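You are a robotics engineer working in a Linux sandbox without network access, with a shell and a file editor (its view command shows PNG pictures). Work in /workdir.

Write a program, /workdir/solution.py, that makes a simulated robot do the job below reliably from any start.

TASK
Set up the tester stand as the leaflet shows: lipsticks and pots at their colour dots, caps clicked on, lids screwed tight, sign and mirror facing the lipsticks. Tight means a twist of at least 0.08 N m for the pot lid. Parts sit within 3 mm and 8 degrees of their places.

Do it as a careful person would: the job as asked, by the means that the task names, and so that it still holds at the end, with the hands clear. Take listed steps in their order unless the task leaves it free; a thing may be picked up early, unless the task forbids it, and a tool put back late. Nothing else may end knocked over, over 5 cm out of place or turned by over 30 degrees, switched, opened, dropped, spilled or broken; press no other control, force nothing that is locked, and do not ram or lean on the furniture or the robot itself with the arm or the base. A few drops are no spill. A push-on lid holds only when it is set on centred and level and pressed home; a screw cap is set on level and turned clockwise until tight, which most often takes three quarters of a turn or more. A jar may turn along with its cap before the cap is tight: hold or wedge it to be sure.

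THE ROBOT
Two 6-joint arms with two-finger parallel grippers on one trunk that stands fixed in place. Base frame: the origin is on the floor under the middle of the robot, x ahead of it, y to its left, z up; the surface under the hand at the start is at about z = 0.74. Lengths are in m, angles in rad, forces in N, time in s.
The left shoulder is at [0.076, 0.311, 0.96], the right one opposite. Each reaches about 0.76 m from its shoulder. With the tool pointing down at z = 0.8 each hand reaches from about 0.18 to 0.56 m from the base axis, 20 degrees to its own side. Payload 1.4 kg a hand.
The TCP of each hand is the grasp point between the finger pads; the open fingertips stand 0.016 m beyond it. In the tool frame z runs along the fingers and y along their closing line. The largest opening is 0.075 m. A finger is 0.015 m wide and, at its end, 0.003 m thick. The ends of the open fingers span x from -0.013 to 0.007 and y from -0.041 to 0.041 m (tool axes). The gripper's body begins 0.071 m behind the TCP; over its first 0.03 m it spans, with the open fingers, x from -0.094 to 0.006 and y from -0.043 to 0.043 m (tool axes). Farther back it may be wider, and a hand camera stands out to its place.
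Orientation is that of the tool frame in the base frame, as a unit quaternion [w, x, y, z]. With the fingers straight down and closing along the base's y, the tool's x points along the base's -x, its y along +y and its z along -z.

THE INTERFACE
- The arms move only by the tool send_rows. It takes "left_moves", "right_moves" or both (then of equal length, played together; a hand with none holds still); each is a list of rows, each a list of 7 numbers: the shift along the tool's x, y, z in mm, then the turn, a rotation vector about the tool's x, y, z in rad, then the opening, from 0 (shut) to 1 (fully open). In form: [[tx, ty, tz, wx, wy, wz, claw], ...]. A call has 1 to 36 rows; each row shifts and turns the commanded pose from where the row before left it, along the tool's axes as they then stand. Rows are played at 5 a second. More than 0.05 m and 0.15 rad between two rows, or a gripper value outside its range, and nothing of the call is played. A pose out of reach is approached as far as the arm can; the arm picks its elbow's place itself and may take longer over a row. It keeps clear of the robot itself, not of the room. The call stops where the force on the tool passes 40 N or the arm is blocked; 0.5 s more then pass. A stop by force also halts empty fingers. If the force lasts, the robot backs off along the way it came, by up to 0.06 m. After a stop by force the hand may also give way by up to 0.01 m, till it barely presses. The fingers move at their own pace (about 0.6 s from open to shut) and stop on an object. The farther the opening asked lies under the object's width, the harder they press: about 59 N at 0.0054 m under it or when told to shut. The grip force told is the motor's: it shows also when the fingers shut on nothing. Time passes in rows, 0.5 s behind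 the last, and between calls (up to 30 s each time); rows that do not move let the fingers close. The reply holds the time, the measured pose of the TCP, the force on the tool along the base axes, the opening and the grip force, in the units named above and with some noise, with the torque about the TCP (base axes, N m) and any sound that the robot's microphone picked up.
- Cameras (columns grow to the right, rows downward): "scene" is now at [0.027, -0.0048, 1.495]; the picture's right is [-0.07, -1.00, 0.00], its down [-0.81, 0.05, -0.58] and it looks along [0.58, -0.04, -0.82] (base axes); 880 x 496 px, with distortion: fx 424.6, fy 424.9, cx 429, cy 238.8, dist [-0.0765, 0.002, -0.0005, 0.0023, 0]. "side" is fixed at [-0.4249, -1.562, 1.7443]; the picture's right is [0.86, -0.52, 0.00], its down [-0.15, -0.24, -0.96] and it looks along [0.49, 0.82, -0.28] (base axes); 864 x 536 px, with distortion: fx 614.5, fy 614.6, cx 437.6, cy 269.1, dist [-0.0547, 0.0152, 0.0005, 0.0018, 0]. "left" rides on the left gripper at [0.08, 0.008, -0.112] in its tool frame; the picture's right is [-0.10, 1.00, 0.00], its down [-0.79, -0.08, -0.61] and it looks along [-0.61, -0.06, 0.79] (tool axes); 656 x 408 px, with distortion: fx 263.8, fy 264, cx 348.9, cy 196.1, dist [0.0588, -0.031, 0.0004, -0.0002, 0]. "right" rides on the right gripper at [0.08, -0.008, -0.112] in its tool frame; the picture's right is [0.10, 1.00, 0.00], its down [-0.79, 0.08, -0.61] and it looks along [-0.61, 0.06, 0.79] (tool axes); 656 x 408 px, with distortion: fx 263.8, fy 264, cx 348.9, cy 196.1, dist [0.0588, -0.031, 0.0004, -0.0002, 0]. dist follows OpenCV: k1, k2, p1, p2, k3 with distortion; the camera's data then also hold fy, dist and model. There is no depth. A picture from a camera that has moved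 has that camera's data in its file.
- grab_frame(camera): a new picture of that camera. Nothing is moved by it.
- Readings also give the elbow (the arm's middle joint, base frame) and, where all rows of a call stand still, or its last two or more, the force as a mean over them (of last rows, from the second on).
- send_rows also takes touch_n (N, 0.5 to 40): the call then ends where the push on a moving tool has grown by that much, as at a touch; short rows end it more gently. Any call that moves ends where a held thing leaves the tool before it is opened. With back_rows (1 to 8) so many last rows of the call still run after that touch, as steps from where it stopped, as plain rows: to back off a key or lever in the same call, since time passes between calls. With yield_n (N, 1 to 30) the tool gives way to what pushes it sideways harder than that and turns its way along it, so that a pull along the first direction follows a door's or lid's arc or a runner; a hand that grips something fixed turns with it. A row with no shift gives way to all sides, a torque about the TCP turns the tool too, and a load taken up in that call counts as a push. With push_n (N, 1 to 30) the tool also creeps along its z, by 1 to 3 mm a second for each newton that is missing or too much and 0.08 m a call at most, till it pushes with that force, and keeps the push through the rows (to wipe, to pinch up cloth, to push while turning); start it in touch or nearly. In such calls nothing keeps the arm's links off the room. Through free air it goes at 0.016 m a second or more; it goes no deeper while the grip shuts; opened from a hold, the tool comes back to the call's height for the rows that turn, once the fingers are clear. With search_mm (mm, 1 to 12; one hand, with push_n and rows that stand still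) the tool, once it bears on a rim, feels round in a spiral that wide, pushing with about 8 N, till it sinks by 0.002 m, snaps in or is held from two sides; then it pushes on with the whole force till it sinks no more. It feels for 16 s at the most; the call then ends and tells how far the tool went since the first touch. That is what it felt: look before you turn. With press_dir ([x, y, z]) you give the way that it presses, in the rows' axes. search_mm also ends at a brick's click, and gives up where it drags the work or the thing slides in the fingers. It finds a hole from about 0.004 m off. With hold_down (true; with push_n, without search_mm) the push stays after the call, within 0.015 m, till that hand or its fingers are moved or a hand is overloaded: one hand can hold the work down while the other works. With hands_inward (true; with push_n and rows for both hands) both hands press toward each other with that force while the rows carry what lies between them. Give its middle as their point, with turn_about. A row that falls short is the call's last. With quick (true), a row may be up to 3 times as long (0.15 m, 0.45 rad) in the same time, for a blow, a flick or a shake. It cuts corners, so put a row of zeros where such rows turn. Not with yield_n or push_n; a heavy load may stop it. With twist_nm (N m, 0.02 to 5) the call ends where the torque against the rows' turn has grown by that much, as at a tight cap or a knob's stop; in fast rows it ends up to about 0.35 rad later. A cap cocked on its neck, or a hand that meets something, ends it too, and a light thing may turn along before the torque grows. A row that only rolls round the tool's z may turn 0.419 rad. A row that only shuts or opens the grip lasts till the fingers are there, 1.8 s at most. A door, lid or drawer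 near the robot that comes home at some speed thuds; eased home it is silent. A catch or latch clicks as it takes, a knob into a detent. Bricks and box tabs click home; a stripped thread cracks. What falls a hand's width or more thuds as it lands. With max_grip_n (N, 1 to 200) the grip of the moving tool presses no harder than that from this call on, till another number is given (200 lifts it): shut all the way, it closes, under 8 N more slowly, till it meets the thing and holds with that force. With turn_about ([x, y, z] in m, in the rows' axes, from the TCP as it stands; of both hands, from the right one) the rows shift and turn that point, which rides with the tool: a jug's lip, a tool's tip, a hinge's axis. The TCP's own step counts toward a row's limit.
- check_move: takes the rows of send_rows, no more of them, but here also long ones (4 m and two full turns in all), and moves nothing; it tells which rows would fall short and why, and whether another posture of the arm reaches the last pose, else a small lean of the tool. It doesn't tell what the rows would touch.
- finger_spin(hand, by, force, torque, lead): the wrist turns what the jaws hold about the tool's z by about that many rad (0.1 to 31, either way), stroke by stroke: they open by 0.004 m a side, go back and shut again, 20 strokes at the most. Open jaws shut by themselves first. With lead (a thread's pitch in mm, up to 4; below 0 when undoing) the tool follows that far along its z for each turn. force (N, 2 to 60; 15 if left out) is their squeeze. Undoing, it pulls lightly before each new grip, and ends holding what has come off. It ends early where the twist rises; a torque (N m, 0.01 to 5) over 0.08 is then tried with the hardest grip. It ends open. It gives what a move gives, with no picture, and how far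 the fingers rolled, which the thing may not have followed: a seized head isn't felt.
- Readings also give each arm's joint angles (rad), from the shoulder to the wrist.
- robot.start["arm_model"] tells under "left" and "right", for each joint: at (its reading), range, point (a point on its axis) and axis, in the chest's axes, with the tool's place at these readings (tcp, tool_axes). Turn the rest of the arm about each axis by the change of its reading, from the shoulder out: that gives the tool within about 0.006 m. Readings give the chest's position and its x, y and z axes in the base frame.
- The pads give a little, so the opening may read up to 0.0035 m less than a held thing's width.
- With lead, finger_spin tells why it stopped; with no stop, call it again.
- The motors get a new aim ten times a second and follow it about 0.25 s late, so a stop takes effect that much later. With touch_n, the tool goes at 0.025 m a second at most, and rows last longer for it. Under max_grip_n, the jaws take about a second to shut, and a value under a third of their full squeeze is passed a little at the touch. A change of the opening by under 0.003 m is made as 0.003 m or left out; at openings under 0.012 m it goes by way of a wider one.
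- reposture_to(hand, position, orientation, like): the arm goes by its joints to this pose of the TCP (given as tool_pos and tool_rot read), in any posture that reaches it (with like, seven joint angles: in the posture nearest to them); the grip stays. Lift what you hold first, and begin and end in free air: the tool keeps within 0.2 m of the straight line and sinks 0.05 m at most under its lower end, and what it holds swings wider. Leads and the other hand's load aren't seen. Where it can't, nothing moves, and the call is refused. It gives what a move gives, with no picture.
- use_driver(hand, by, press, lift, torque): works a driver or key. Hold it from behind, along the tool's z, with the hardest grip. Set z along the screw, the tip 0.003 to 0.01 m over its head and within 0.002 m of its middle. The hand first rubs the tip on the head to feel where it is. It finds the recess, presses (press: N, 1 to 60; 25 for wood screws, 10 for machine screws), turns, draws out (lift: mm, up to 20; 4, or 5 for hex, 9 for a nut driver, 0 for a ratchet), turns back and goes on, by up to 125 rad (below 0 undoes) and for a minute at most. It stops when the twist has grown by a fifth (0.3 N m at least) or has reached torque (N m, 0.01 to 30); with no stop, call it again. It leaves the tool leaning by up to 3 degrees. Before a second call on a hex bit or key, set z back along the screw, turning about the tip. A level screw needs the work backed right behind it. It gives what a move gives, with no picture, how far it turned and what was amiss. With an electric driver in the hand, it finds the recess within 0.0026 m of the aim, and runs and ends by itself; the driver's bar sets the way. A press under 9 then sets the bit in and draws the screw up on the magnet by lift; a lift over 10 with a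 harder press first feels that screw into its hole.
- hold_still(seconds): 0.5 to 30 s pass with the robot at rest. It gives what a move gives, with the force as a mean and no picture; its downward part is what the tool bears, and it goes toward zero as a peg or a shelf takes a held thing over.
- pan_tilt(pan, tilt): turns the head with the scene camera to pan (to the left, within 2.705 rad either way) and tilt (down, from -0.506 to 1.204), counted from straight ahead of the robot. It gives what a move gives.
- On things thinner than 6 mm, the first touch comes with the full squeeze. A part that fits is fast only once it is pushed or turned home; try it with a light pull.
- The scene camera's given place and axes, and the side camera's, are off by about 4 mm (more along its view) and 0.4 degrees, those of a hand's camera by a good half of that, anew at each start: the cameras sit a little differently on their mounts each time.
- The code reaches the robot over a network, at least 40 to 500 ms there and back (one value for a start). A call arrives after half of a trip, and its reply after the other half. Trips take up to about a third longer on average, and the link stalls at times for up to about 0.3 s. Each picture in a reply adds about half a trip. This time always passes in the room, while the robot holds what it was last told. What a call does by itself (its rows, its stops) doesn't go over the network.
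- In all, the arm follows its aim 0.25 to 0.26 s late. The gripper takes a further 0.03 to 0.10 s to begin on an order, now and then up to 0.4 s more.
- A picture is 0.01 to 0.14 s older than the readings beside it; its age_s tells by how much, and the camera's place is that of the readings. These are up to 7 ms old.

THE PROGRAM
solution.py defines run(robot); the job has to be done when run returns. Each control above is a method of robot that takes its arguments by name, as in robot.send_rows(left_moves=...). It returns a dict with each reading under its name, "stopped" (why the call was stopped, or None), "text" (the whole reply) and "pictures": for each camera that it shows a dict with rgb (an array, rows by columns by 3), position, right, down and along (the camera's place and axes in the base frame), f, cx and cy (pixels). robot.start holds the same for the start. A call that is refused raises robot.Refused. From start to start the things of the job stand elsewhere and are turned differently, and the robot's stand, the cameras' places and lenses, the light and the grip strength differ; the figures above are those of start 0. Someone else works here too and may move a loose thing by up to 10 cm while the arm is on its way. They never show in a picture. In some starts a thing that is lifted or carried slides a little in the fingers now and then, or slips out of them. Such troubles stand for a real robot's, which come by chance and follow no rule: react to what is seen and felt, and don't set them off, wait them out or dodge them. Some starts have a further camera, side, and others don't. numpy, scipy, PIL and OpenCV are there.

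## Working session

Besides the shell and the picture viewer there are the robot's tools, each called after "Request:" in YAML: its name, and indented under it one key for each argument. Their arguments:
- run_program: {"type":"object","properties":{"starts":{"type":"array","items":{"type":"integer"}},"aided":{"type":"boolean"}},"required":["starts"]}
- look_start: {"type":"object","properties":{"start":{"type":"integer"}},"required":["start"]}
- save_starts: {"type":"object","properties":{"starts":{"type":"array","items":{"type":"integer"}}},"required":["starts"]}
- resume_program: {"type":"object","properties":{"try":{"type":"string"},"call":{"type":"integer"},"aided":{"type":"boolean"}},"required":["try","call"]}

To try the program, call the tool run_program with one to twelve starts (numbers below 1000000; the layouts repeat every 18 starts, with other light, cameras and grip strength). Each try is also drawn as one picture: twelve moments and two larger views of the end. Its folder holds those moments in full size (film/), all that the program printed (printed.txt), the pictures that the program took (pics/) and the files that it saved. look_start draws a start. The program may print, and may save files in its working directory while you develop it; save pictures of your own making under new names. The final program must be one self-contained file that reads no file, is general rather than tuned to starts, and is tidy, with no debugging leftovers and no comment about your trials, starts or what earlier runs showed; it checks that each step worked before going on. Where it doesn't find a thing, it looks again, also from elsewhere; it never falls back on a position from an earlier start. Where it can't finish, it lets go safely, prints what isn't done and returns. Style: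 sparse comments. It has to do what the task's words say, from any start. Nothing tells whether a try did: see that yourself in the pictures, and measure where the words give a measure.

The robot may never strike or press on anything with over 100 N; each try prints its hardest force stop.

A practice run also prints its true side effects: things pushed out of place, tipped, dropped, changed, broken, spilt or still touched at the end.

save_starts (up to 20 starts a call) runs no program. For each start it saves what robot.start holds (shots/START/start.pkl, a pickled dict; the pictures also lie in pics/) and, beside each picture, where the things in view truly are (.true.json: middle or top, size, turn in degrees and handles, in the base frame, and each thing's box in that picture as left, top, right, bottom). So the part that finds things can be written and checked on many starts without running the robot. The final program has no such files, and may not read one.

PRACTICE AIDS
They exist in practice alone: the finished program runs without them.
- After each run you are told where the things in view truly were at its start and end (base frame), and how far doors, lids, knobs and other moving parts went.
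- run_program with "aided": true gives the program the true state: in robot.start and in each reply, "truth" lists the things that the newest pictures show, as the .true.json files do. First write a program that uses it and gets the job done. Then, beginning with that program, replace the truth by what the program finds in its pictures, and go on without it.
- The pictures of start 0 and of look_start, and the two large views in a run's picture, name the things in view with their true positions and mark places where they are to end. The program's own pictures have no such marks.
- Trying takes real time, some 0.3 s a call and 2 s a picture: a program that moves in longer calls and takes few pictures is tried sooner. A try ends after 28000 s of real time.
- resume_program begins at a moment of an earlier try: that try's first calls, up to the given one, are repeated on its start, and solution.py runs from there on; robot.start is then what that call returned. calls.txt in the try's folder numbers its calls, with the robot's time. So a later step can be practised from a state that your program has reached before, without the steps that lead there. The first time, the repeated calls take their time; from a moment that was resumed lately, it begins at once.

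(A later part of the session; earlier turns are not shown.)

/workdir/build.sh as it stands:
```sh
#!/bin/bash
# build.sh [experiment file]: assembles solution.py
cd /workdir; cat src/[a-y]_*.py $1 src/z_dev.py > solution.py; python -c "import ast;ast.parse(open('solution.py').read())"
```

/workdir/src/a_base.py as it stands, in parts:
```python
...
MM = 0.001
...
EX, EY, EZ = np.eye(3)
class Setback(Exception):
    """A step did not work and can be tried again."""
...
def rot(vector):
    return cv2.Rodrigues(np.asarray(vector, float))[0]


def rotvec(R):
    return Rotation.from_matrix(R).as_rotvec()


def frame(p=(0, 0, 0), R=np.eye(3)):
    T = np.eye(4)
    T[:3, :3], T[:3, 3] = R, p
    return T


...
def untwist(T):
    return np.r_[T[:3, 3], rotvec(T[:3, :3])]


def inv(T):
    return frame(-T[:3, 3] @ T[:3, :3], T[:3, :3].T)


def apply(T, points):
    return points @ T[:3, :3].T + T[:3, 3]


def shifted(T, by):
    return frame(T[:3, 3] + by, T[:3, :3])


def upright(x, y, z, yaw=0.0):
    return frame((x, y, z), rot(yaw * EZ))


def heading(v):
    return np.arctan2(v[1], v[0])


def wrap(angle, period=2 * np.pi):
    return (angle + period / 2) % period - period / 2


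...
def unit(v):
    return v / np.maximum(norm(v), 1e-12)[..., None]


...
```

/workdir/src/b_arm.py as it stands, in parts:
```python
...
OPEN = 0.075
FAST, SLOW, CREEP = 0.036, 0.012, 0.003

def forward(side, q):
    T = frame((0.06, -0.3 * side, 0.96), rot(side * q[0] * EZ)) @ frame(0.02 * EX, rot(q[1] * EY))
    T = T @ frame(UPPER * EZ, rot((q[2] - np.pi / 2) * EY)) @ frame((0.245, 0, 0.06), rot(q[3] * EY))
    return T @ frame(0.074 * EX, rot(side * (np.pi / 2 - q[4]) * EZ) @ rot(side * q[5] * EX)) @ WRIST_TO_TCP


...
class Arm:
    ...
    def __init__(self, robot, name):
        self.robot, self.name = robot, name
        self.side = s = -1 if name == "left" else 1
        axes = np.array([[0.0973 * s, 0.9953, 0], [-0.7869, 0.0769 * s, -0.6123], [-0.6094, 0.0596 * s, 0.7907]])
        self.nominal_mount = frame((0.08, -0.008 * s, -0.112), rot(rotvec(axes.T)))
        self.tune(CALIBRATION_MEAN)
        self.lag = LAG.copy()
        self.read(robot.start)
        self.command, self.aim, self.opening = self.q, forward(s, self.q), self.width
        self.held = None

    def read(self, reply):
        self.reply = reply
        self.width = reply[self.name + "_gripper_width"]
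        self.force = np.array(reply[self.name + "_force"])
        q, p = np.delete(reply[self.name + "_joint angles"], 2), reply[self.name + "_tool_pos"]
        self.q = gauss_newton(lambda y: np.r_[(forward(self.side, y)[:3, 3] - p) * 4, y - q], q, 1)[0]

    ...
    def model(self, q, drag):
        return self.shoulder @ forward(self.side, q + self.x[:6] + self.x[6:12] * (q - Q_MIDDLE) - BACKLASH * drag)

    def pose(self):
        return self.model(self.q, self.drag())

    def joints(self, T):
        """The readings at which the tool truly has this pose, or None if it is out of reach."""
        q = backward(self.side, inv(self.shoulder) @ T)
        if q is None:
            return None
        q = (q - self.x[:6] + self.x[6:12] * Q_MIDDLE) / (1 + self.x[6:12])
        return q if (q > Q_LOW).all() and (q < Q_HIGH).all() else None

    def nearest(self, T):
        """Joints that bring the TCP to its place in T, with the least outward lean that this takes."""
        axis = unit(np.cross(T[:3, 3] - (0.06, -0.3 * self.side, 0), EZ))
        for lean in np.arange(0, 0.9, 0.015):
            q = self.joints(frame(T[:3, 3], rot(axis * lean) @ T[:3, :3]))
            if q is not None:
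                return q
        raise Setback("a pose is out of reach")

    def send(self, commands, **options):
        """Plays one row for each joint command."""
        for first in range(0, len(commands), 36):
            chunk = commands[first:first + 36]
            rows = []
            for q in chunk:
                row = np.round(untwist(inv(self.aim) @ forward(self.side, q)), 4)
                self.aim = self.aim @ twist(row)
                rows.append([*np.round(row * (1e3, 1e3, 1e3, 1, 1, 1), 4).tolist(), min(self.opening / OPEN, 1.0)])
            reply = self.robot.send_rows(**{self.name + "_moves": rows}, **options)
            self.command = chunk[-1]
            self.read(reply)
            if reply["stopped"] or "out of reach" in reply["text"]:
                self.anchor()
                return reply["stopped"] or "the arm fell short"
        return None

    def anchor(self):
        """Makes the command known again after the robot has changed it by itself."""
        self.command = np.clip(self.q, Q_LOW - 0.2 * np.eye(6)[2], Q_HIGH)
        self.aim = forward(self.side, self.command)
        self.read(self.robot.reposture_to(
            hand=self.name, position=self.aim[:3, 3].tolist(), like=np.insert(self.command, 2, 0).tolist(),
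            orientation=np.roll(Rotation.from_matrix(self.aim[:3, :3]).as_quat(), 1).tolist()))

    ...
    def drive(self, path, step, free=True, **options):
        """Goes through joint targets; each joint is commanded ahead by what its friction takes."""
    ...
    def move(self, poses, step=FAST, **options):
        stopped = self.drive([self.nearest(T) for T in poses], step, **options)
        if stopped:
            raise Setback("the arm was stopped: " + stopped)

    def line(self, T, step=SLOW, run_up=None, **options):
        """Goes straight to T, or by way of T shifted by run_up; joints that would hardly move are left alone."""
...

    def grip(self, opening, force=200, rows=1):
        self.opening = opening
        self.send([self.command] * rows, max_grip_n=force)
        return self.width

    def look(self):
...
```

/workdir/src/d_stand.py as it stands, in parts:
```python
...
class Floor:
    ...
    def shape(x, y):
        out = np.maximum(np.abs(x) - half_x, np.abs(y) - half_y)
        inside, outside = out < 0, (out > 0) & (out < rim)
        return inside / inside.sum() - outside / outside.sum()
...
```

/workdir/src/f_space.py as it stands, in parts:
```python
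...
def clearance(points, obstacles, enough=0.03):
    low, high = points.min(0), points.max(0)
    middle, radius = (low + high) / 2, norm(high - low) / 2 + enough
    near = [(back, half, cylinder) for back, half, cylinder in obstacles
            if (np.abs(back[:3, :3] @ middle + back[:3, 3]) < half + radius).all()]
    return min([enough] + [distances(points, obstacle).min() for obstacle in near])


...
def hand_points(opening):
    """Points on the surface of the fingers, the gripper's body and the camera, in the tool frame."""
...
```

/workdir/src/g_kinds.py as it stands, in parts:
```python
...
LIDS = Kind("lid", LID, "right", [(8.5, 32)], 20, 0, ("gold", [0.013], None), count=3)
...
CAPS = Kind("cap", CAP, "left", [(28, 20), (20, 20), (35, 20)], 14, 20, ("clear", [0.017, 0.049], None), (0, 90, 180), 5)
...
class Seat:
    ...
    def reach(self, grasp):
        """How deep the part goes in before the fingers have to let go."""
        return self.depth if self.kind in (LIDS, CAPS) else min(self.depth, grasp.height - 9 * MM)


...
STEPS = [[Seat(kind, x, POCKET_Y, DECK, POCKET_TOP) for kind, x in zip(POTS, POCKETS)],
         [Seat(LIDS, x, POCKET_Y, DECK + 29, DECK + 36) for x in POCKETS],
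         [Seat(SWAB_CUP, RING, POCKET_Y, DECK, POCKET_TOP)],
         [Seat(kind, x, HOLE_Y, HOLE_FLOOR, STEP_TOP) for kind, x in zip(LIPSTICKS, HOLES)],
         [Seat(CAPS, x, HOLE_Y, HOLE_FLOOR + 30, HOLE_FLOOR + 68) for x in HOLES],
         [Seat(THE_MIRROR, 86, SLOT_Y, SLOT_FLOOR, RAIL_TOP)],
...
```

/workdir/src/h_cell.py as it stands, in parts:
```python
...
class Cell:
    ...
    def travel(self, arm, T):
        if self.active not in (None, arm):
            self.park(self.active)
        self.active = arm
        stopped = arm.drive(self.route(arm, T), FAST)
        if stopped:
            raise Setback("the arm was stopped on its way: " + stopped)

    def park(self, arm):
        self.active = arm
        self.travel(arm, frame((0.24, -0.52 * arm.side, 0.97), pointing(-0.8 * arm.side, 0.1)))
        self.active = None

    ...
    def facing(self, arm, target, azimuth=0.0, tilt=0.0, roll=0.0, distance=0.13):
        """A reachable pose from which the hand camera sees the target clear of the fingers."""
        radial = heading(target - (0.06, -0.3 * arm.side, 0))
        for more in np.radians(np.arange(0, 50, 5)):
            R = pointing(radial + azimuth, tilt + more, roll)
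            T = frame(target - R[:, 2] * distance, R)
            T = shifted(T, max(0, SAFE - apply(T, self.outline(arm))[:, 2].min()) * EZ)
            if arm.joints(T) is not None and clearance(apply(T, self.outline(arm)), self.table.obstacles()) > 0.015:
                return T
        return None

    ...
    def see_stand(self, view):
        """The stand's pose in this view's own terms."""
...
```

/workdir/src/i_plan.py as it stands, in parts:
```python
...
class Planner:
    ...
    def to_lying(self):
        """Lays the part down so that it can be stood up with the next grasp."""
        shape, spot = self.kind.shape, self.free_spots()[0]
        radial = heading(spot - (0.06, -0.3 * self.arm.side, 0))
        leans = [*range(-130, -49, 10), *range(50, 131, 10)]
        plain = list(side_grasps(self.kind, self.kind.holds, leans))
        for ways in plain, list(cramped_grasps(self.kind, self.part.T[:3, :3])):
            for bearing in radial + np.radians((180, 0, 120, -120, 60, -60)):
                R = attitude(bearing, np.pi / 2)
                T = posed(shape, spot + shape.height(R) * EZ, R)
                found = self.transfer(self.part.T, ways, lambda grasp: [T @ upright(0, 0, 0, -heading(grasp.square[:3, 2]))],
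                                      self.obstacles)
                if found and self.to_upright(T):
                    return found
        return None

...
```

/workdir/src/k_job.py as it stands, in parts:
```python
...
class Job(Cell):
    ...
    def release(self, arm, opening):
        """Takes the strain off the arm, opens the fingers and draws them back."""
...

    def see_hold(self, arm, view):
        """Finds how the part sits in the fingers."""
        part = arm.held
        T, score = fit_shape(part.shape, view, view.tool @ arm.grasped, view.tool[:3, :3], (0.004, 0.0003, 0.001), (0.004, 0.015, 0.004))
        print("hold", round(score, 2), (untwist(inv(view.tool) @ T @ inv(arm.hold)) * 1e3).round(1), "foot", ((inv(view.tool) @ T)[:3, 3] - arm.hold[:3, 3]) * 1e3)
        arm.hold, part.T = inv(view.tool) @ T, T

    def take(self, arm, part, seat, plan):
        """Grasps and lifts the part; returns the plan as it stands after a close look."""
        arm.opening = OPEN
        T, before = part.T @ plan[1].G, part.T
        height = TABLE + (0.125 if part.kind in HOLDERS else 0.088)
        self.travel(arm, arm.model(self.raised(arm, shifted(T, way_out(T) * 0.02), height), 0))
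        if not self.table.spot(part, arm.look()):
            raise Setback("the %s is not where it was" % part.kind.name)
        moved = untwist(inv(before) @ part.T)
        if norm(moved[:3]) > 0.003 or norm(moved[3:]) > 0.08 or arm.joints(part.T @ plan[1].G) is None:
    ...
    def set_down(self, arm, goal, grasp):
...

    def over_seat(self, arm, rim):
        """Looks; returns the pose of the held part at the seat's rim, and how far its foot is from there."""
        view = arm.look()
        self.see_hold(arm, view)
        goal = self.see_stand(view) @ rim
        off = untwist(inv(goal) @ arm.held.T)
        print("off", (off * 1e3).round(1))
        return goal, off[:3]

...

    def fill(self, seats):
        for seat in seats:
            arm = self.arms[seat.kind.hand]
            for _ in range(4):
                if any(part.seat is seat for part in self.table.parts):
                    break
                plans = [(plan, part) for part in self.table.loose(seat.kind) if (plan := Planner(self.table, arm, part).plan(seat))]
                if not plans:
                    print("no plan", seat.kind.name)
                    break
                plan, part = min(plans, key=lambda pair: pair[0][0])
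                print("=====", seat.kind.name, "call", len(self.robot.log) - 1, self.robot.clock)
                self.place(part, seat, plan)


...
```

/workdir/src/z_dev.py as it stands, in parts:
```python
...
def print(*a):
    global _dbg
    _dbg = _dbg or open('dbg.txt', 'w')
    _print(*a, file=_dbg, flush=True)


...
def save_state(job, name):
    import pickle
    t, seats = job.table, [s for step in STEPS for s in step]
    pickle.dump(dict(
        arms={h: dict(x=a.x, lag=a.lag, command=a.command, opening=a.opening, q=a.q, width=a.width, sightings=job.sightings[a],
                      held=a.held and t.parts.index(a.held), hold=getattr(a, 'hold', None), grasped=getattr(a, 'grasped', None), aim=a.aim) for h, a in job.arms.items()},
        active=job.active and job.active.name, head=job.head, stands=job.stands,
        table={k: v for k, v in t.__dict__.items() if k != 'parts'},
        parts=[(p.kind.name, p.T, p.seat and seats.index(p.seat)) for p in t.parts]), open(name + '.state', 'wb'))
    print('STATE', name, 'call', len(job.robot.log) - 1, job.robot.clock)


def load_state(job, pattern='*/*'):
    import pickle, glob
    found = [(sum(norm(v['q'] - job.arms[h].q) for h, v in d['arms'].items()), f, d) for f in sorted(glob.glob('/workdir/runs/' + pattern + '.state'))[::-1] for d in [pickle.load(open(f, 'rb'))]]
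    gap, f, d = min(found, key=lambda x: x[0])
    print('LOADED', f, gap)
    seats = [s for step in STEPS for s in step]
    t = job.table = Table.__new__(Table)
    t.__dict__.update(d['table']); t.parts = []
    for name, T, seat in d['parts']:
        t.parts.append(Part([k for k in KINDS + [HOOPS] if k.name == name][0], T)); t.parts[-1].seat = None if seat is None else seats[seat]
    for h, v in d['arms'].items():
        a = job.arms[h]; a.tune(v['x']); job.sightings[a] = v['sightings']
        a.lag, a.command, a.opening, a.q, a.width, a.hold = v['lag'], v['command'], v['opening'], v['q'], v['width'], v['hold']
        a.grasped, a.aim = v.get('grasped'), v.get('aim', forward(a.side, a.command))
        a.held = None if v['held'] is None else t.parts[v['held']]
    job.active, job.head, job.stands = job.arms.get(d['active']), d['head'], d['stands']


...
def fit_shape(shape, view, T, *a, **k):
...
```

```bash
cd /workdir; cat runs/024*/dbg.txt | head -30
```

```text
LOADED /workdir/runs/011_start0/ready.state 0.020986057814182613
start mid [ -1.  -2. -11.   6.  -2.   2.] half [  8.  27.  17. -21.  17.  19.] xyz [ 0.8 -1.5  3.6] q [ 1.01  0.71  1.24  1.03  1.56 -0.02]
start mid [ -4.   5. -21.   6.  -3.  -2.] half [  8.  30.  13. -19.  19.  19.] xyz [ 3.1 -2.6  3.1] q [ 1.01  0.71  1.24  1.03  1.56 -0.02]
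cycles mid [-1. -6. -5. -1. -4.  1.] half [  6.  32.   8. -15.  18.  15.] xyz [ 0.9 -1.8  3.4] q [ 0.99  0.64  1.3   1.03  1.56 -0.02]
cycles mid [-4. -9.  0. -7. -4. -1.] half [  4.  23.  26. -25.  15.  16.] xyz [ 2.  -1.3  3.6] q [ 0.99  0.64  1.29  1.03  1.56 -0.02]
cycles mid [-1. -4. -5. -2. -6. -4.] half [  5.  31.   5. -11.  19.  16.] xyz [ 0.9 -2.1  2.9] q [ 0.99  0.64  1.3   1.03  1.56 -0.02]
cycles mid [ -5.   1. -12.   0.  -7.  -7.] half [  8.  28.  12. -18.  20.  17.] xyz [ 2.9 -2.   2.6] q [ 0.99  0.65  1.29  1.03  1.56 -0.02]
far mid [-1. -3. -9.  1. -7. -3.] half [  5.  27.  17. -21.  18.  17.] xyz [ 1.  -2.5  3.4] q [ 1.01  0.64  1.29  1.03  1.56 -0.02]
far mid [-4. -5. -6. -2. -8. -5.] half [  7.  29.  11. -14.  18.  17.] xyz [ 1.7 -1.7  3.5] q [ 1.01  0.64  1.29  1.03  1.56 -0.02]
anchored mid [ -2.  -0. -12.   6.   0.   1.] half [  9.  33.   7. -16.  20.  18.] xyz [ 1.8 -1.3  2.9] q [1.02 0.68 1.31 1.02 1.59 0.  ]
anchored mid [-0. -6.  1. -3. -3.  1.] half [  9.  25.  17. -17.  17.  18.] xyz [ 0.1 -0.9  1.9] q [1.02 0.68 1.31 1.02 1.59 0.  ]
cpu 2 calls 50
```

```bash
cd /workdir; python - <<'E'
s=open('src/k_job.py').read()
a=s.index("    def see_hold(self");b=s.index("    def take(self")
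s=s[:a]+'''    def see_hold(self, arm, view):
        """Finds how the part sits in the fingers; it may have slid."""
        part, axes = arm.held, view.tool[:3, :3]
        T, fall = view.tool @ arm.hold, unit(axes[2, 1] * axes[:, 1] - EZ)
        slid, aside = np.array(list(itertools.product(range(-6, 26), range(-4, 5)))).T * MM
        shifts = slid[:, None] * fall + aside[:, None] * np.cross(fall, axes[:, 1])
        scores = part.shape.score([view], T[:3, :3], apply(T, part.shape.middle) + shifts)
        best = np.argmax(scores - 10 * np.abs(aside) - 0.05 * (slid != 0))
        if slid[best]:
            print("SLID", slid[best], aside[best], scores[best], scores[slid == 0].max())
            arm.grasped = inv(view.tool) @ shifted(T, slid[best] * fall)
        T, score = fit_shape(part.shape, view, view.tool @ arm.grasped, axes, (0.004, 0.0003, 0.001), (0.004, 0.015, 0.004))
        print("hold", round(score, 2), (untwist(inv(view.tool) @ T @ inv(arm.hold)) * 1e3).round(1), "foot", ((inv(view.tool) @ T)[:3, 3] - arm.hold[:3, 3]) * 1e3)
        arm.hold, part.T = inv(view.tool) @ T, T

'''+s[b:]
a=s.index("    def over_seat(self");b=s.index("    def fill(self")
s=s[:a]+'''    def reach(self, arm, seat):
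        """How deep the held part goes in before the fingers have to let go."""
        return min(seat.depth, apply(inv(arm.hold), hand_points(round(arm.width, 3)))[:, 2].min() - 2.5 * MM)

    def tipping(self, arm, mouth, angle):
        """The side toward which the held part is best tipped over its seat, and by how much."""
        part = arm.held
        bearing = heading(arm.base - mouth[:3, 3])
        if not part.shape.round:
            bearing -= wrap(bearing - heading(mouth[:3, 0]) - np.pi / 4, np.pi / 2)
        obstacles, options = self.table.obstacles(part), []
        for turn, share in itertools.product((0, 2, 1, -1), (1, 0.6, 0.3)):
            side = rot((bearing + turn * np.pi / 2) * EZ)[:, 0]
            poses = [frame(mouth[:3, 3] + z * EZ, rot(np.cross(EZ, side) * angle * share) @ mouth[:3, :3]) @ inv(arm.hold)
                     for z in (-0.006, 0.01)]
            if all(arm.joints(T) is not None for T in poses):
                gap = clearance(apply(poses[0], hand_points(round(arm.width, 3))), obstacles, 0.007)
                options.append((0.1 * (turn != 0) + 0.1 * (turn % 2) + 1 - share - 150 * gap, side, angle * share))
        return min(options, key=lambda option: option[0])[1:] if options else (EX, 0.0)

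    def insert(self, arm, seat, rim):
        """Dips the foot's low edge into the seat, shoves it against the wall there, and rights the part as it sinks."""
        mouth = self.table.stand @ rim
        side, angle = self.tipping(arm, mouth, min(0.2, 0.005 / arm.held.shape.size[0] * 0.9))
        print("tip", side, angle)

        def at(along, up, share=1.0):
            R = rot(np.cross(EZ, side) * angle * share) @ mouth[:3, :3]
            return frame(mouth[:3, 3] + (along * side + up * EZ) * MM, R) @ inv(arm.hold)

        def report(tag):
            o = (arm.pose() @ arm.hold - mouth)[:3, 3] * 1e3
            print(tag, np.array([o @ side, o @ np.cross(EZ, side), o[2]]).round(1), (rotvec((arm.pose() @ arm.hold)[:3, :3] @ mouth[:3, :3].T) * 1e3).round(0), arm.force)

        self.travel(arm, at(-3, 18))
        for attempt in range(5):
            view = arm.look()
            self.see_hold(arm, view)
            mouth = self.see_stand(view) @ rim
            arm.move([at(-3, 7)], CREEP)
            report("  hover")
            arm.move([at(-3, -2)], CREEP, free=False)
            report("  touch")
            shove, down = arm.wrist_step(0.015 * side), arm.nearest(at(0, -5)) - arm.nearest(at(0, 0))
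            arm.send([arm.command + a * shove + b * down
                      for a, b in ((0.5, 0), (1, 0), (1, 0), (1, 0.5), (1, 1), (1, 1), (0.5, 1), (0.25, 1))])
            report("  shoved")
            if (arm.pose() @ arm.hold - mouth)[2, 3] < -2.2 * MM:
                arm.move([at(0, -8, 0.5), at(0, -self.reach(arm, seat) / MM - 0.5, 0)], CREEP, free=False)
                report("  end")
                if (arm.pose() @ arm.hold - mouth)[2, 3] < -0.6 * self.reach(arm, seat):
                    return
            print("RETRY")
            arm.move([shifted(arm.pose(), 0.01 * EZ), at(-3, 18)], SLOW, free=False)
        raise Setback("the %s does not go in" % seat.kind.name)

    def place(self, part, seat, plan):
        arm = self.arms[part.kind.hand]
        cost, grasp, goal, final = self.take(arm, part, seat, plan)
        if not final:
            return self.set_down(arm, goal, grasp)
        spin = heading((inv(self.table.stand) @ goal)[:3, 0])
        rim = seat.T @ upright(0, 0, seat.depth, spin)
        (self.screw_on if part.kind is LIDS else self.press_on if part.kind is CAPS else self.insert)(arm, seat, rim)
        self.release(arm, round(grasp.width + 0.009, 3))
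        part.T, part.seat = self.table.stand @ seat.T @ upright(0, 0, 0, spin), seat
        view = arm.look()
        stand = self.see_stand(view)
        T, found = fit_shape(part.shape, view, stand @ inv(self.table.stand) @ part.T, np.eye(3), (0.0005, 0.0005, 0.01), (0.02, 0.02, 0.02))
        print("seated", round(found, 2), (untwist(inv(stand @ seat.T) @ T) * 1e3).round(1))

'''+s[b:]
open('src/k_job.py','w').write(s)
s=open('src/b_arm.py').read()
s=s.replace('''        self.side = s = -1 if name == "left" else 1
''','''        self.side = s = -1 if name == "left" else 1
        self.base = np.array([0.06, -0.3 * s, 0])
''')
s=s.replace("T[:3, 3] - (0.06, -0.3 * self.side, 0)","T[:3, 3] - self.base")
s=s.replace('''    def grip(self, opening''','''    def wrist_step(self, shift):
        """The turn of the wrist that moves the held part's foot sideways by this much."""
        ways = np.eye(6)[3:5]
        J = np.stack([((self.model(self.q + 1e-4 * way, 0) - self.model(self.q, 0)) @ self.hold)[:2, 3] / 1e-4 for way in ways], 1)
        return np.linalg.solve(J, shift[:2]) @ ways

    def grip(self, opening''')
s=s.replace("FAST, SLOW, CREEP = 0.036, 0.012, 0.003","FAST, SLOW, CREEP = 0.036, 0.012, 0.004")
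open('src/b_arm.py','w').write(s)
s=open('src/h_cell.py').read()
s=s.replace("target - (0.06, -0.3 * arm.side, 0)","target - arm.base")
s=s.replace('''        self.active = arm
        stopped = arm.drive(''','''        self.active = arm
        if arm.calls > 8:
            arm.anchor()
        stopped = arm.drive(''')
open('src/h_cell.py','w').write(s)
s=open('src/b_arm.py').read()
s=s.replace("            self.command = chunk[-1]\n","            self.command, self.calls = chunk[-1], self.calls + 1\n")
s=s.replace("        self.aim = forward(self.side, self.command)\n","        self.aim, self.calls = forward(self.side, self.command), 0\n")
s=s.replace("        self.held = None\n","        self.held, self.calls = None, 0\n")
open('src/b_arm.py','w').write(s)
s=open('src/i_plan.py').read()
s=s.replace("spot - (0.06, -0.3 * self.arm.side, 0)","spot - self.arm.base")
open('src/i_plan.py','w').write(s)
E
cat > exp/e11.py <<'E'
def run(robot):
    job = Job(robot)
    load_state(job)
    job.fill(STEPS[0])
    save_state(job,'pots')
    job.fill(STEPS[2])
    job.fill(STEPS[3])
    save_state(job,'sticks')
    job.park(job.active)
E
./build.sh exp/e11.py
```

```text
(no output)
```

Request:
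resume_program:
  try: "011_start6"
  call: 79

```text
start 6: the program ran to its end; ended at 474 s after 213 calls; force stops 0; side effects: none; picture: runs/025_start6/film.png
truly, at the start (base frame, m): tester stand middle [0.526, -0.065, 0.76], turned 165.0 degrees; tester lipstick middle [0.53, 0.165, 0.78], turned -90.0 degrees; tester lipstick middle [0.3, 0.301, 0.774], turned -157.0 degrees; tester lipstick middle [0.489, 0.083, 0.78], turned -69.0 degrees; tester lipstick middle [0.537, 0.248, 0.78], turned -138.0 degrees; tester lipstick middle [0.449, 0.229, 0.78], turned 110.0 degrees; cream pot middle [0.475, -0.44, 0.764], turned -90.0 degrees; cream pot middle [0.485, -0.265, 0.764], turned 15.0 degrees; cream pot middle [0.479, -0.333, 0.764], turned 154.0 degrees; swab cup middle [0.629, -0.266, 0.78], turned 87.0 degrees; tester sign middle [0.655, 0.19, 0.796], turned -90.0 degrees; tester mirror middle [0.655, -0.415, 0.796], turned -90.0 degrees; lipstick cap middle [0.572, 0.294, 0.756], turned -79.0 degrees; lipstick cap middle [0.607, 0.224, 0.756], turned -103.0 degrees; lipstick cap middle [0.569, 0.154, 0.756], turned 124.0 degrees; lipstick cap middle [0.613, 0.103, 0.756], turned 96.0 degrees
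truly, at the end (base frame, m): tester stand middle [0.336, -0.06, 0.76], turned -92.0 degrees; tester lipstick middle [0.292, 0.042, 0.784], turned -123.0 degrees; tester lipstick middle [0.289, -0.008, 0.784], turned 171.0 degrees; tester lipstick middle [0.288, -0.058, 0.784], turned -101.0 degrees; tester lipstick middle [0.286, -0.108, 0.784], turned 169.0 degrees; tester lipstick middle [0.284, -0.158, 0.784], turned -42.0 degrees; cream pot middle [0.347, 0.038, 0.778], turned -2.0 degrees; cream pot middle [0.345, -0.026, 0.778], turned -3.0 degrees; cream pot middle [0.343, -0.091, 0.778], turned 178.0 degrees; swab cup middle [0.34, -0.159, 0.794], turned 114.0 degrees; tester sign middle [0.655, 0.19, 0.796], turned -90.0 degrees; tester mirror middle [0.655, -0.415, 0.796], turned -90.0 degrees; lipstick cap middle [0.576, 0.293, 0.755], turned -11.0 degrees; lipstick cap middle [0.61, 0.223, 0.756], turned -13.0 degrees; lipstick cap middle [0.571, 0.155, 0.756], turned 34.0 degrees; lipstick cap middle [0.617, 0.103, 0.756], turned 4.0 degrees
```

```bash
cd /workdir; grep -v "^stand\|^sharpen\|^spot" runs/025*/dbg.txt | cut -c1-130
```

```text
LOADED /workdir/runs/011_start6/ready.state 0.011923654856728772
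===== green pot call 0 165.2
take green pot 0.65 True lean 0.0 skew 0.0 0.05 0.023
miss [-2.8  0.3 -0.4  2.4 -5.9 -8.3]
miss [ 0.9  1.  -1.2 -2.1  8.1 -7.4]
width 0.0353 25.7
hold 0.36 [-0.6 -0.1 -0.  -0.1  2.7 -0.1] foot [-0.538  -0.0647 -0.0161]
tip [-0.7318 -0.6816  0.    ] 0.12640449438202248
hold 0.4 [ 0.1  0.   0.1  0.  -1.8  0. ] foot [0.0751 0.0117 0.1526]
  hover [-4.  -4.6  6.6] [ 96. -88.   5.] [0.6 0.7 1.1]
  touch [-2.6 -3.2  0.7] [ 91. -88.  -1.] [-2.  -1.1  4.4]
  shoved [-2.4 -3.   0.3] [ 90. -87.  -1.] [-1.  -0.4  6.6]
RETRY
hold 0.42 [-0.   0.1 -0.1  0.1  0.7  0.2] foot [ 0.0214  0.0627 -0.0954]
  hover [-2.3 -2.   6.7] [ 83. -89.  -1.] [ 3.7  5.3 -1.5]
  touch [-1.9 -1.7  0.5] [ 85. -90.   3.] [-0.1  1.5  5.3]
  shoved [-1.7 -1.6  0.3] [ 84. -89.   4.] [-1.2  0.   6.4]
RETRY
hold 0.42 [-0.1 -0.1 -0.2  0.2  4.7 -0.4] foot [ 0.0035 -0.0721 -0.1925]
  hover [-1.2 -1.2  6.7] [ 81. -87.   0.] [-0.4  0.4  2.3]
  touch [-1.  -0.8 -3.1] [ 81. -89.   2.] [-1.5 -0.2  0.6]
  shoved [-0.2 -0.9 -8. ] [ 75. -86.   6.] [-1.  -0.3  1.4]
  end [ -0.3  -0.9 -11.4] [-2. -4.  3.] [-5.1 -5.1  0.4]
seated 0.51 [    0.      0.2     4.1    -0.3    -2.  -3137.7]
===== yellow pot call 31 208.9
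take yellow pot 0.66 True lean 0.0 skew 0.0 0.05 0.023
miss [-1.2 -0.4  0.5  0.9  1.1  5. ]
width 0.0357 26.9
hold 0.29 [ 0.5  0.  -0.   0.1  3.9  0.1] foot [ 0.6604  0.0446 -0.0071]
tip [-0.7329 -0.6804  0.    ] 0.12640449438202248
hold 0.21 [ 0.1  0.  -0.1 -0.1 -1.1  0.1] foot [ 0.07    0.0386 -0.0645]
  hover [-3.3  0.6  3.8] [ 81. -88.   7.] [-0.8  0.9  1.7]
  touch [-3.7  0.7  0.8] [ 82. -90.   4.] [1.8 0.5 5.2]
  shoved [-3.5 -0.   0.4] [ 81. -88.   1.] [1.6 0.5 8.2]
RETRY
hold 0.19 [-0.1 -0.  -0.  -0.  -1.2 -0.1] foot [-0.0943 -0.0386 -0.0257]
  hover [-1.7  1.5  6.6] [ 80. -92.  -1.] [0.6 0.2 1.6]
  touch [-1.6  0.4 -0.7] [ 80. -86.  -7.] [-2.1  0.3  2.6]
  shoved [-0.9  0.  -7.4] [ 83. -84. -10.] [1.6 0.4 2.7]
  end [ -0.4   0.3 -12.7] [ 5. -1. -2.] [-5.1 -3.6 -0.7]
seated 0.35 [  -0.     0.     0.3   -1.2    0.4 1570.6]
===== blue pot call 57 242.4
take blue pot 0.65 True lean 0.0 skew 0.0 0.05 0.023
miss [1.5 0.8 1.1 2.9 1.1 5.7]
width 0.0353 27.3
hold 0.33 [ 0.1 -0.1  0.  -0.1  1.8 -0. ] foot [ 0.1375 -0.059   0.0141]
tip [-0.7318 -0.6815  0.    ] 0.12640449438202248
hold 0.27 [-0.1 -0.  -0.1 -0.   2.  -0.1] foot [-0.04   -0.0129 -0.0809]
  hover [-1.4 -0.8  5.8] [ 80. -89.   3.] [0.4 0.8 1.5]
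  touch [-1.  -1.5 -3.8] [ 80. -89.   2.] [ 0.8 -0.7  2.5]
  shoved [-1.2 -1.1 -7.8] [ 79. -90.   2.] [ 0.5 -0.1  1.6]
  end [ -0.    1.1 -13.6] [ 8. -2. -7.] [-4.  -2.6  0.7]
seated 0.35 [   0.     0.     1.2   -2.4   -0.5 3140. ]
STATE pots call 78 269.3
===== swab cup call 78 269.3
take swab cup 1.07 True lean 30.0 skew 0.0 0.047 0.036000000000000004
miss [ 2.7 -0.4  1.4 -0.9  7.  -2.1]
miss [-4.   0.2 -1.8 -2.  -6.3 -2. ]
width 0.0329 27.2
hold 0.2 [-0.4 -0.  -0.  -0.   0.6  0. ] foot [-0.3729 -0.01   -0.0326]
tip [-0.8898 -0.4563  0.    ] 0.13636363636363638
hold 0.26 [ 1.2 -0.  -0.  -0.  -0.6  0. ] foot [ 1.1931 -0.0022  0.0056]
  hover [3.9 0.9 2.2] [ 51. -99.  -6.] [-1.3 -0.2  4.6]
  touch [-4.3  1.3 -1.3] [  61. -124.   -5.] [0.6 1.3 2.6]
  shoved [-4.2  0.7 -7.9] [  62. -123.   -3.] [ 0.9 -0.7  2.5]
  end [ -4.2   0.8 -12.4] [ 4. -8. -4.] [-4.4 -1.1  2.8]
seated 0.34 [   0.     0.     0.9    1.2   -1.  2094.4]
===== red lipstick call 100 300.6
take red lipstick 0.89 True lean 10.0 skew 0.0 0.033 0.023
miss [-0.8 -0.  -1.1  1.6  0.7  3.6]
width 0.018 15.6
hold 0.36 [-0.3 -0.  -0.2 -0.2  1.3  0. ] foot [-0.238  -0.034  -0.1685]
tip [-0.6909  0.7229  0.    ] 0.2
hold 0.39 [ 0.1  0.   0.1  0.  -0.6 -0. ] foot [0.084  0.0288 0.0741]
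  hover [-0.2 -1.3  3.1] [-130. -122.   -1.] [1.3 0.  2.1]
  touch [-1.5  0.6 -6.7] [-138. -125.    3.] [1.3 0.3 2.5]
  shoved [ -2.4   0.8 -10.1] [-144. -132.    4.] [ 0.8 -0.9  2.5]
  end [ -1.    0.7 -14.9] [ 0.  1. -5.] [-3.7  3.5  1.4]
seated 0.39 [   0.1    0.1    0.6   -7.5   -2.9 1047.2]
===== orange lipstick call 122 335.2
take orange lipstick 0.56 True lean 0.0 skew 0.0 0.033 0.023
miss [-1.5  1.2 -1.7 -6.  -9.5 -0.9]
miss [-0.7  0.8 -1.4 -0.7 -1.4  3. ]
width 0.018 16.6
hold 0.37 [-0.7  0.1 -0.1  0.4  2.4 -0. ] foot [-0.6681  0.1066 -0.1308]
tip [-0.6185  0.7858  0.    ] 0.2
hold 0.31 [ 0.6 -0.1 -0.1 -0.4  0.9  0. ] foot [ 0.6136 -0.0984 -0.1018]
  hover [-5.4 -0.3  9.8] [-169. -129.   -1.] [-0.4 -0.8  1.6]
  touch [-3.   0.  -1.1] [-160. -123.   -2.] [0.  0.3 0.6]
  shoved [-1.  -0.3 -5.9] [-152. -119.    3.] [0.2 0.8 1.5]
  end [  0.7  -0.5 -14.6] [-9. -4.  1.] [-3.8  3.5  0.4]
seated 0.36 [   0.1   -0.    -0.3    0.1   -1.5 1047.2]
===== pink lipstick call 144 365.5
take pink lipstick 0.87 True lean 10.0 skew 0.0 0.033 0.023
miss [ 1.4 -1.3  1.5  1.8  7.  -1.6]
miss [-1.1 -1.1 -1.4  1.  -3.5 -1.7]
width 0.018 16.7
hold 0.3 [-0.6 -0.1 -0.1 -0.5 -0.   0.1] foot [-0.5606 -0.0917 -0.1104]
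tip [-0.5574  0.8302  0.    ] 0.2
hold 0.32 [ 0.   0.1 -0.   0.5  0.9 -0.1] foot [ 0.0604  0.0653 -0.0267]
  hover [-2.2 -0.9  4.2] [-156. -105.   -0.] [-0.5 -1.9  2.1]
  touch [-1.1  0.1 -2. ] [-167. -107.    1.] [1.7 1.1 1.5]
  shoved [-1.5  1.  -7.7] [-167. -104.   -0.] [0.1 0.9 2.6]
  end [ -1.3   0.7 -14.7] [-9. -2. -2.] [-3.7  4.9  0. ]
seated 0.36 [  -0.1   -0.1   -0.1   -6.7    3.5 1047.2]
===== purple lipstick call 166 395.6
take purple lipstick 0.87 True lean 10.0 skew 0.0 0.033 0.023
miss [ 2.2 -0.8  1.1  0.9  4.9 -4. ]
miss [-1.7 -0.2 -3.   0.1 -1.4 -4.6]
width 0.018 16.0
hold 0.37 [ 0.   0.  -0.   0.   0.6 -0. ] foot [ 0.056   0.0087 -0.0508]
tip [-0.5031  0.8642  0.    ] 0.2
hold 0.37 [-0.2  0.   0.1  0.1 -0.5 -0. ] foot [-0.2474  0.0172  0.0987]
  hover [-5.2 -2.   8.6] [-181. -104.    2.] [-0.4 -0.7  1.4]
  touch [-4.1 -1.6 -1. ] [-175. -100.    0.] [ 0.3 -0.6  1.9]
  shoved [-2.6 -0.  -6.5] [-171.  -95.    5.] [-0.2  0.1  1.8]
  end [ -1.2   0.1 -10.3] [-9. -2. -2.] [-4.7  5.7  0.9]
seated 0.4 [  0.   -0.1   0.1   1.1  -0.3 698.1]
===== brown lipstick call 188 428.5
take brown lipstick 0.96 True lean 0.0 skew 0.0 0.033 0.023
miss [-0.6 -0.7 -1.3 -0.5  1.  -1.5]
width 0.018 16.5
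hold 0.32 [ 0.1  0.  -0.1  0.   1.2 -0. ] foot [ 0.1572  0.0119 -0.0542]
tip [-0.458  0.889  0.   ] 0.2
hold 0.43 [ 0.1 -0.  -0.1 -0.   1.4  0. ] foot [ 0.1368 -0.0083 -0.1255]
  hover [-4.   0.3  8.6] [-182.  -92.    2.] [-1.  -0.1  2. ]
  touch [-3.2  0.3 -1.3] [-178.  -91.   -3.] [-0.2 -0.2  2.4]
  shoved [-0.3  0.8 -8.2] [-166.  -86.   -5.] [0.  1.3 1. ]
  end [  0.5   0.3 -13.2] [-1.  3.  1.] [-4.2  7.7  0.7]
seated 0.45 [   -0.      0.      0.8     3.5    -2.5 -1047.2]
STATE sticks call 210 463.8
cpu 10 calls 214
```

```bash
cd /workdir; sed -n '1,3p;76,82p;155,160p' runs/025*/calls.txt | cut -c1-150; wc -l runs/025*/calls.txt; cat ov.py; grep -n "def " lib.py
```

```text
1 1.1 s reposture_to
2 3.9 s send_rows
3 4.7 s reposture_to
76 158.9 s send_rows
77 158.9 s grab_frame
78 165.2 s send_rows
79 165.2 s grab_frame
80 170.6 s send_rows
81 170.7 s grab_frame
82 172.2 s send_rows
155 267.4 s send_rows
156 269.3 s send_rows
157 269.3 s grab_frame
158 270.4 s reposture_to
159 274.6 s send_rows
160 274.8 s grab_frame
292 runs/025_start6/calls.txt
from lib import *
F=loadfits(sys.argv[1]);a,b=int(sys.argv[2]),int(sys.argv[3]);half=int(sys.argv[4]) if len(sys.argv)>4 else 64
show(tile([overlay(fitview(x),x['shape'],[x['T']],160/half,half,f"{x['call']} {x['who']}") for x in F if a<=x['call']<=b][:20],5))
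4:def show(im,name='v/a.png'): cv2.imwrite('/workdir/'+name,im[...,::-1])
5:def start(s): return pickle.load(open(f'/workdir/shots/{s}/start.pkl','rb'))
7:    def __init__(s,st): s.start=st
8:def dots(im,uv,z,col=(0,255,0),r=1):
10:def zoom(im,z): return cv2.resize(im,None,fx=z,fy=z,interpolation=cv2.INTER_CUBIC)
11:def tile(ims,cols):
16:def loadlog(run):
18:def unpack(r):
20:def commands(log,state=None):
32:def loadviews(s=None):
38:def things(s): return json.load(open(f'/workdir/shots/{s}/pics/000_scene.true.json'))['things']
39:def truepose(t,h=None):
42:def sceneview(s):
49:    def res(x):
52:def loadsurvey(s):
64:def _st0(): return {k:v for k,v in start(0).items() if k!='pictures'}
68:    def __init__(s,log): s.log=log;s.i=0;s.start=unpack(log[0][2]);s.truth=None
69:    def __getattr__(s,name):
70:        def call(**k):
75:def handviews(log):
83:def loadfits(run):
93:def fitview(x):
95:def overlay(v,shape,Ts,z=3,half=60,label='',at=None):
103:def stateof(run):
```

```bash
cd /workdir; python - <<'E'
s=open('src/z_dev.py').read()
s=s.replace("active=job.active and","base=getattr(job, 'base', 0) + len(job.robot.log) - 1, active=job.active and")
s=s.replace("print('STATE', name, 'call', len(job.robot.log) - 1,","print('STATE', name, 'call', getattr(job, 'base', 0) + len(job.robot.log) - 1,")
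s=s.replace("    print('LOADED', f, gap)\n","    print('LOADED', f, gap)\n    job.base = d.get('base', 0)\n")
open('src/z_dev.py','w').write(s)
import pickle,glob
for f,b in (('runs/011_start0/ready.state',93),('runs/011_start1/ready.state',79),('runs/011_start6/ready.state',79),('runs/025_start6/pots.state',157),('runs/025_start6/sticks.state',289)):
    d=pickle.load(open(f,'rb'));d['base']=b;pickle.dump(d,open(f,'wb'))
s=open('src/k_job.py').read()
old=s[s.index("            shove, down = arm.wrist_step"):s.index('            report("  shoved")')]
new='''            if (arm.pose() @ arm.hold - mouth)[2, 3] > -2.2 * MM:
                shove, down = arm.wrist_step(0.85 * arm.width * side), arm.nearest(at(0, -5)) - arm.nearest(at(0, 0))
                arm.send([arm.command + a * shove + b * down
                          for a, b in ((0.4, 0), (0.7, 0), (1, 0), (1, 0), (1, 0.5), (1, 1), (1, 1), (0.5, 1), (0.2, 1))])
'''
s=s.replace(old,new)
open('src/k_job.py','w').write(s)
E
cat > exp/e12.py <<'E'
def screw_on(self, arm, seat, rim):
    mouth = self.table.stand @ rim
    def at(up): return shifted(mouth, up*MM*EZ) @ inv(arm.hold)
    def report(tag):
        print(tag, ((arm.pose() @ arm.hold - mouth)[:3, 3] * 1e3).round(1), (rotvec((arm.pose() @ arm.hold)[:3, :3] @ mouth[:3, :3].T) * 1e3).round(0), arm.force, arm.width)
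    self.travel(arm, at(20))
    view = arm.look(); self.see_hold(arm, view); mouth = self.see_stand(view) @ rim
    arm.move([at(5)], CREEP); report('hover')
    view = arm.look(); self.see_hold(arm, view); mouth = self.see_stand(view) @ rim
    arm.line(at(2), CREEP); report('hover')
    arm.move([at(-7)], CREEP, free=False); report('down')
    view = arm.look()
    for k in range(2):
        r = self.robot.finger_spin(hand=arm.name, by=7, force=15, torque=0.12, lead=2)
        print(r['text'][:700]); arm.read(r); report('spun')
        arm.look()
        if 'twist' in r['text']: break
    arm.opening = arm.width
    arm.anchor()
Job.screw_on = screw_on
def run(robot):
    job = Job(robot)
    load_state(job)
    job.fill(STEPS[1])
    save_state(job,'lids')
    job.park(job.active)
E
./build.sh exp/e12.py
```

```text
(no output)
```

Request:
resume_program:
  try: "025_start6"
  call: 157

```text
start 6: the program ran to its end; ended at 341 s after 39 calls; force stops 0; side effects: none; picture: runs/026_start6/film.png
truly, at the start (base frame, m): tester stand middle [0.526, -0.065, 0.76], turned 165.0 degrees; tester lipstick middle [0.53, 0.165, 0.78], turned -90.0 degrees; tester lipstick middle [0.3, 0.301, 0.774], turned -157.0 degrees; tester lipstick middle [0.489, 0.083, 0.78], turned -69.0 degrees; tester lipstick middle [0.537, 0.248, 0.78], turned -138.0 degrees; tester lipstick middle [0.449, 0.229, 0.78], turned 110.0 degrees; cream pot middle [0.475, -0.44, 0.764], turned -90.0 degrees; cream pot middle [0.485, -0.265, 0.764], turned 15.0 degrees; cream pot middle [0.479, -0.333, 0.764], turned 154.0 degrees; swab cup middle [0.629, -0.266, 0.78], turned 87.0 degrees; tester sign middle [0.655, 0.19, 0.796], turned -90.0 degrees; tester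 mirror middle [0.655, -0.415, 0.796], turned -90.0 degrees; lipstick cap middle [0.572, 0.294, 0.756], turned -79.0 degrees; lipstick cap middle [0.607, 0.224, 0.756], turned -103.0 degrees; lipstick cap middle [0.569, 0.154, 0.756], turned 124.0 degrees; lipstick cap middle [0.613, 0.103, 0.756], turned 96.0 degrees
truly, at the end (base frame, m): tester stand middle [0.336, -0.06, 0.76], turned -92.0 degrees; tester lipstick middle [0.53, 0.165, 0.78], turned -90.0 degrees; tester lipstick middle [0.3, 0.301, 0.774], turned -157.0 degrees; tester lipstick middle [0.489, 0.083, 0.78], turned -69.0 degrees; tester lipstick middle [0.537, 0.248, 0.78], turned -138.0 degrees; tester lipstick middle [0.449, 0.229, 0.78], turned 110.0 degrees; cream pot middle [0.348, 0.037, 0.778], turned -2.0 degrees; cream pot middle [0.345, -0.026, 0.778], turned -3.0 degrees; cream pot middle [0.343, -0.091, 0.778], turned 178.0 degrees; swab cup middle [0.629, -0.266, 0.78], turned 87.0 degrees; tester sign middle [0.655, 0.19, 0.796], turned -90.0 degrees; tester mirror middle [0.655, -0.415, 0.796], turned -90.0 degrees; lipstick cap middle [0.572, 0.294, 0.756], turned -79.0 degrees; lipstick cap middle [0.607, 0.224, 0.756], turned -103.0 degrees; lipstick cap middle [0.569, 0.154, 0.756], turned 124.0 degrees; lipstick cap middle [0.613, 0.103, 0.756], turned 96.0 degrees
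(most recent call last):
  File "solution.py", line 1840, in run
    _run(rec)
    ~~~~^^^^^
  File "solution.py", line 1795, in run
    job.fill(STEPS[1])
    ~~~~~~~~^^^^^^^^^^
  File "solution.py", line 1765, in fill
    self.place(part, seat, plan)
    ~~~~~~~~~~^^^^^^^^^^^^^^^^^^
  File "solution.py", line 1740, in place
    cost, grasp, goal, final = self.take(arm, part, seat, plan)
                               ~~~~~~~~~^^^^^^^^^^^^^^^^^^^^^^^
  File "solution.py", line 1664, in take
    raise Setback("the grip missed the " + part.kind.name)
<run_path>.Setback: the grip missed the lid
```

```bash
cd /workdir; grep -v "^stand\|^sharpen\|^spot" runs/026*/dbg.txt | cut -c1-330
```

```text
LOADED /workdir/runs/025_start6/pots.state 0.0256433397288076
===== lid call 0 269.3
take lid 0.5 True lean 0.0 skew 0.0 0.046 0.0085
miss [-2.  -2.2  0.1  1.7 -1.5 -2.2]
miss [ 2.   0.5 -3.2 -8.3 -1.  -9.1]
width 0.0335 16.2
hold 0.43 [-0.3  0.   0.  -0.   0.3 -0. ] foot [-0.3188  0.0027  0.0231]
SLID 0.015 0.001 0.4505541123319091 0.3768960341429099
hold 0.41 [-0.6  0.  15.   0.   0.   0. ] foot [-0.6263  0.0035 14.9822]
hover [ 0.6 -1.6  3.4] [ -2.   4. -10.] [ 7.   6.6 -0.6] 0.0335
hold 0.37 [ 0.3 -0.   0.   0.  -0.1  0. ] foot [ 0.3072 -0.0083  0.0138]
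hover [ 1.1 -1.3  3.5] [ 1.  2. -3.] [ 5.4  5.8 -1.6] 0.0335
down [ 1.8  0.2 -4.2] [ 6. -5. -2.] [-1.1 -2.1  2.3] 0.0335
STOPPED 19 the grip shut on nothing
clock: 317.4
left_tool_pos: [0.2303, 0.512, 0.9764]
left_tool_rot: [0.038, -0.391, 0.919, 0.039]
left_force: [1.0, -0.1, 0.8]
left_mean force: [0.01, 0.11, -0.05]
left_wrist_torque: [0.0, -0.02, 0.01]
left_gripper_width: 0.075
left_gripper_force: 0.1
left_joint angles: [-0.862, 0.068, 0.0, 1.756, 1.213, 1.606, -0.059]
left_elbow: [0.085, 0.329, 1.223]
right_tool_pos: [0.3415, 0.0544, 0.8138]
right_tool_rot: [-0.038, 0.515, 0.856, -0.016]
right_force: [-0.4, 0.3, -0.2]
right_mean force: [-0.05, 0.42, 0.47]
right_wrist_torque: [-0.06, 0.04, 0.01]
right_gripper_width: 0.0
right_gripper_force: 42.2
right_joint angles: [0.782, 0.819, 0.0, 1.354, 1.018, 1.504, 1.862]
right_elbow: [0.2111, -0.1501,
spun [ -6.6  20.4 -15.2] [  -42.    16. -2089.] [-0.4  0.3 -0.2] 0.0
STOPPED 21 the jaws are shut, and hold nothing
clock: 319.7
left_tool_pos: [0.2303, 0.512, 0.9764]
left_tool_rot: [0.038, -0.391, 0.919, 0.039]
left_force: [0.3, 0.2, 0.6]
left_mean force: [-0.21, -0.1, 0.05]
left_wrist_torque: [-0.05, 0.02, 0.02]
left_gripper_width: 0.075
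left_gripper_force: 0.1
left_joint angles: [-0.862, 0.068, 0.0, 1.756, 1.213, 1.606, -0.059]
left_elbow: [0.085, 0.329, 1.223]
right_tool_pos: [0.3414, 0.0543, 0.8137]
right_tool_rot: [-0.038, 0.515, 0.856, -0.016]
right_force: [0.7, -0.1, -0.5]
right_mean force: [-0.09, 0.38, 0.37]
right_wrist_torque: [-0.01, 0.0, 0.04]
right_gripper_width: 0.0
right_gripper_force: 41.9
right_joint angles: [0.782, 0.819, 0.0, 1.354, 1.018, 1.504, 1.862]
right_elbow: [0.2111, -0.1501, 
spun [ -6.7  20.4 -15.3] [  -43.    16. -2089.] [ 0.7 -0.1 -0.5] 0.0
seated 0.06 [   -0.      0.     -4.8    -0.1     0.1 -1745.3]
===== lid call 27 324.5
take lid 0.66 True lean 0.0 skew 0.0 0.046 0.0085
miss [ 1.2 -1.6 -0.4 -3.7 -0.4 -4.7]
miss [ 0.8 -0.6 -2.1 -4.1 -1.3 -3.8]
width 0.0341 16.3
Traceback (most recent call last):
  File "solution.py", line 1840, in run
    _run(rec)
    ~~~~^^^^^
  File "solution.py", line 1795, in run
    job.fill(STEPS[1])
    ~~~~~~~~^^^^^^^^^^
  File "solution.py", line 1765, in fill
    self.place(part, seat, plan)
    ~~~~~~~~~~^^^^^^^^^^^^^^^^^^
  File "solution.py", line 1740, in place
    cost, grasp, goal, final = self.take(arm, part, seat, plan)
                               ~~~~~~~~~^^^^^^^^^^^^^^^^^^^^^^^
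  File "solution.py", line 1664, in take
    raise Setback("the grip missed the " + part.kind.name)
<run_path>.Setback: the grip missed the lid

cpu 3 calls 40
```

```bash
cd /workdir; python ov.py 026 0 39 64
```

```text
(no output)
```

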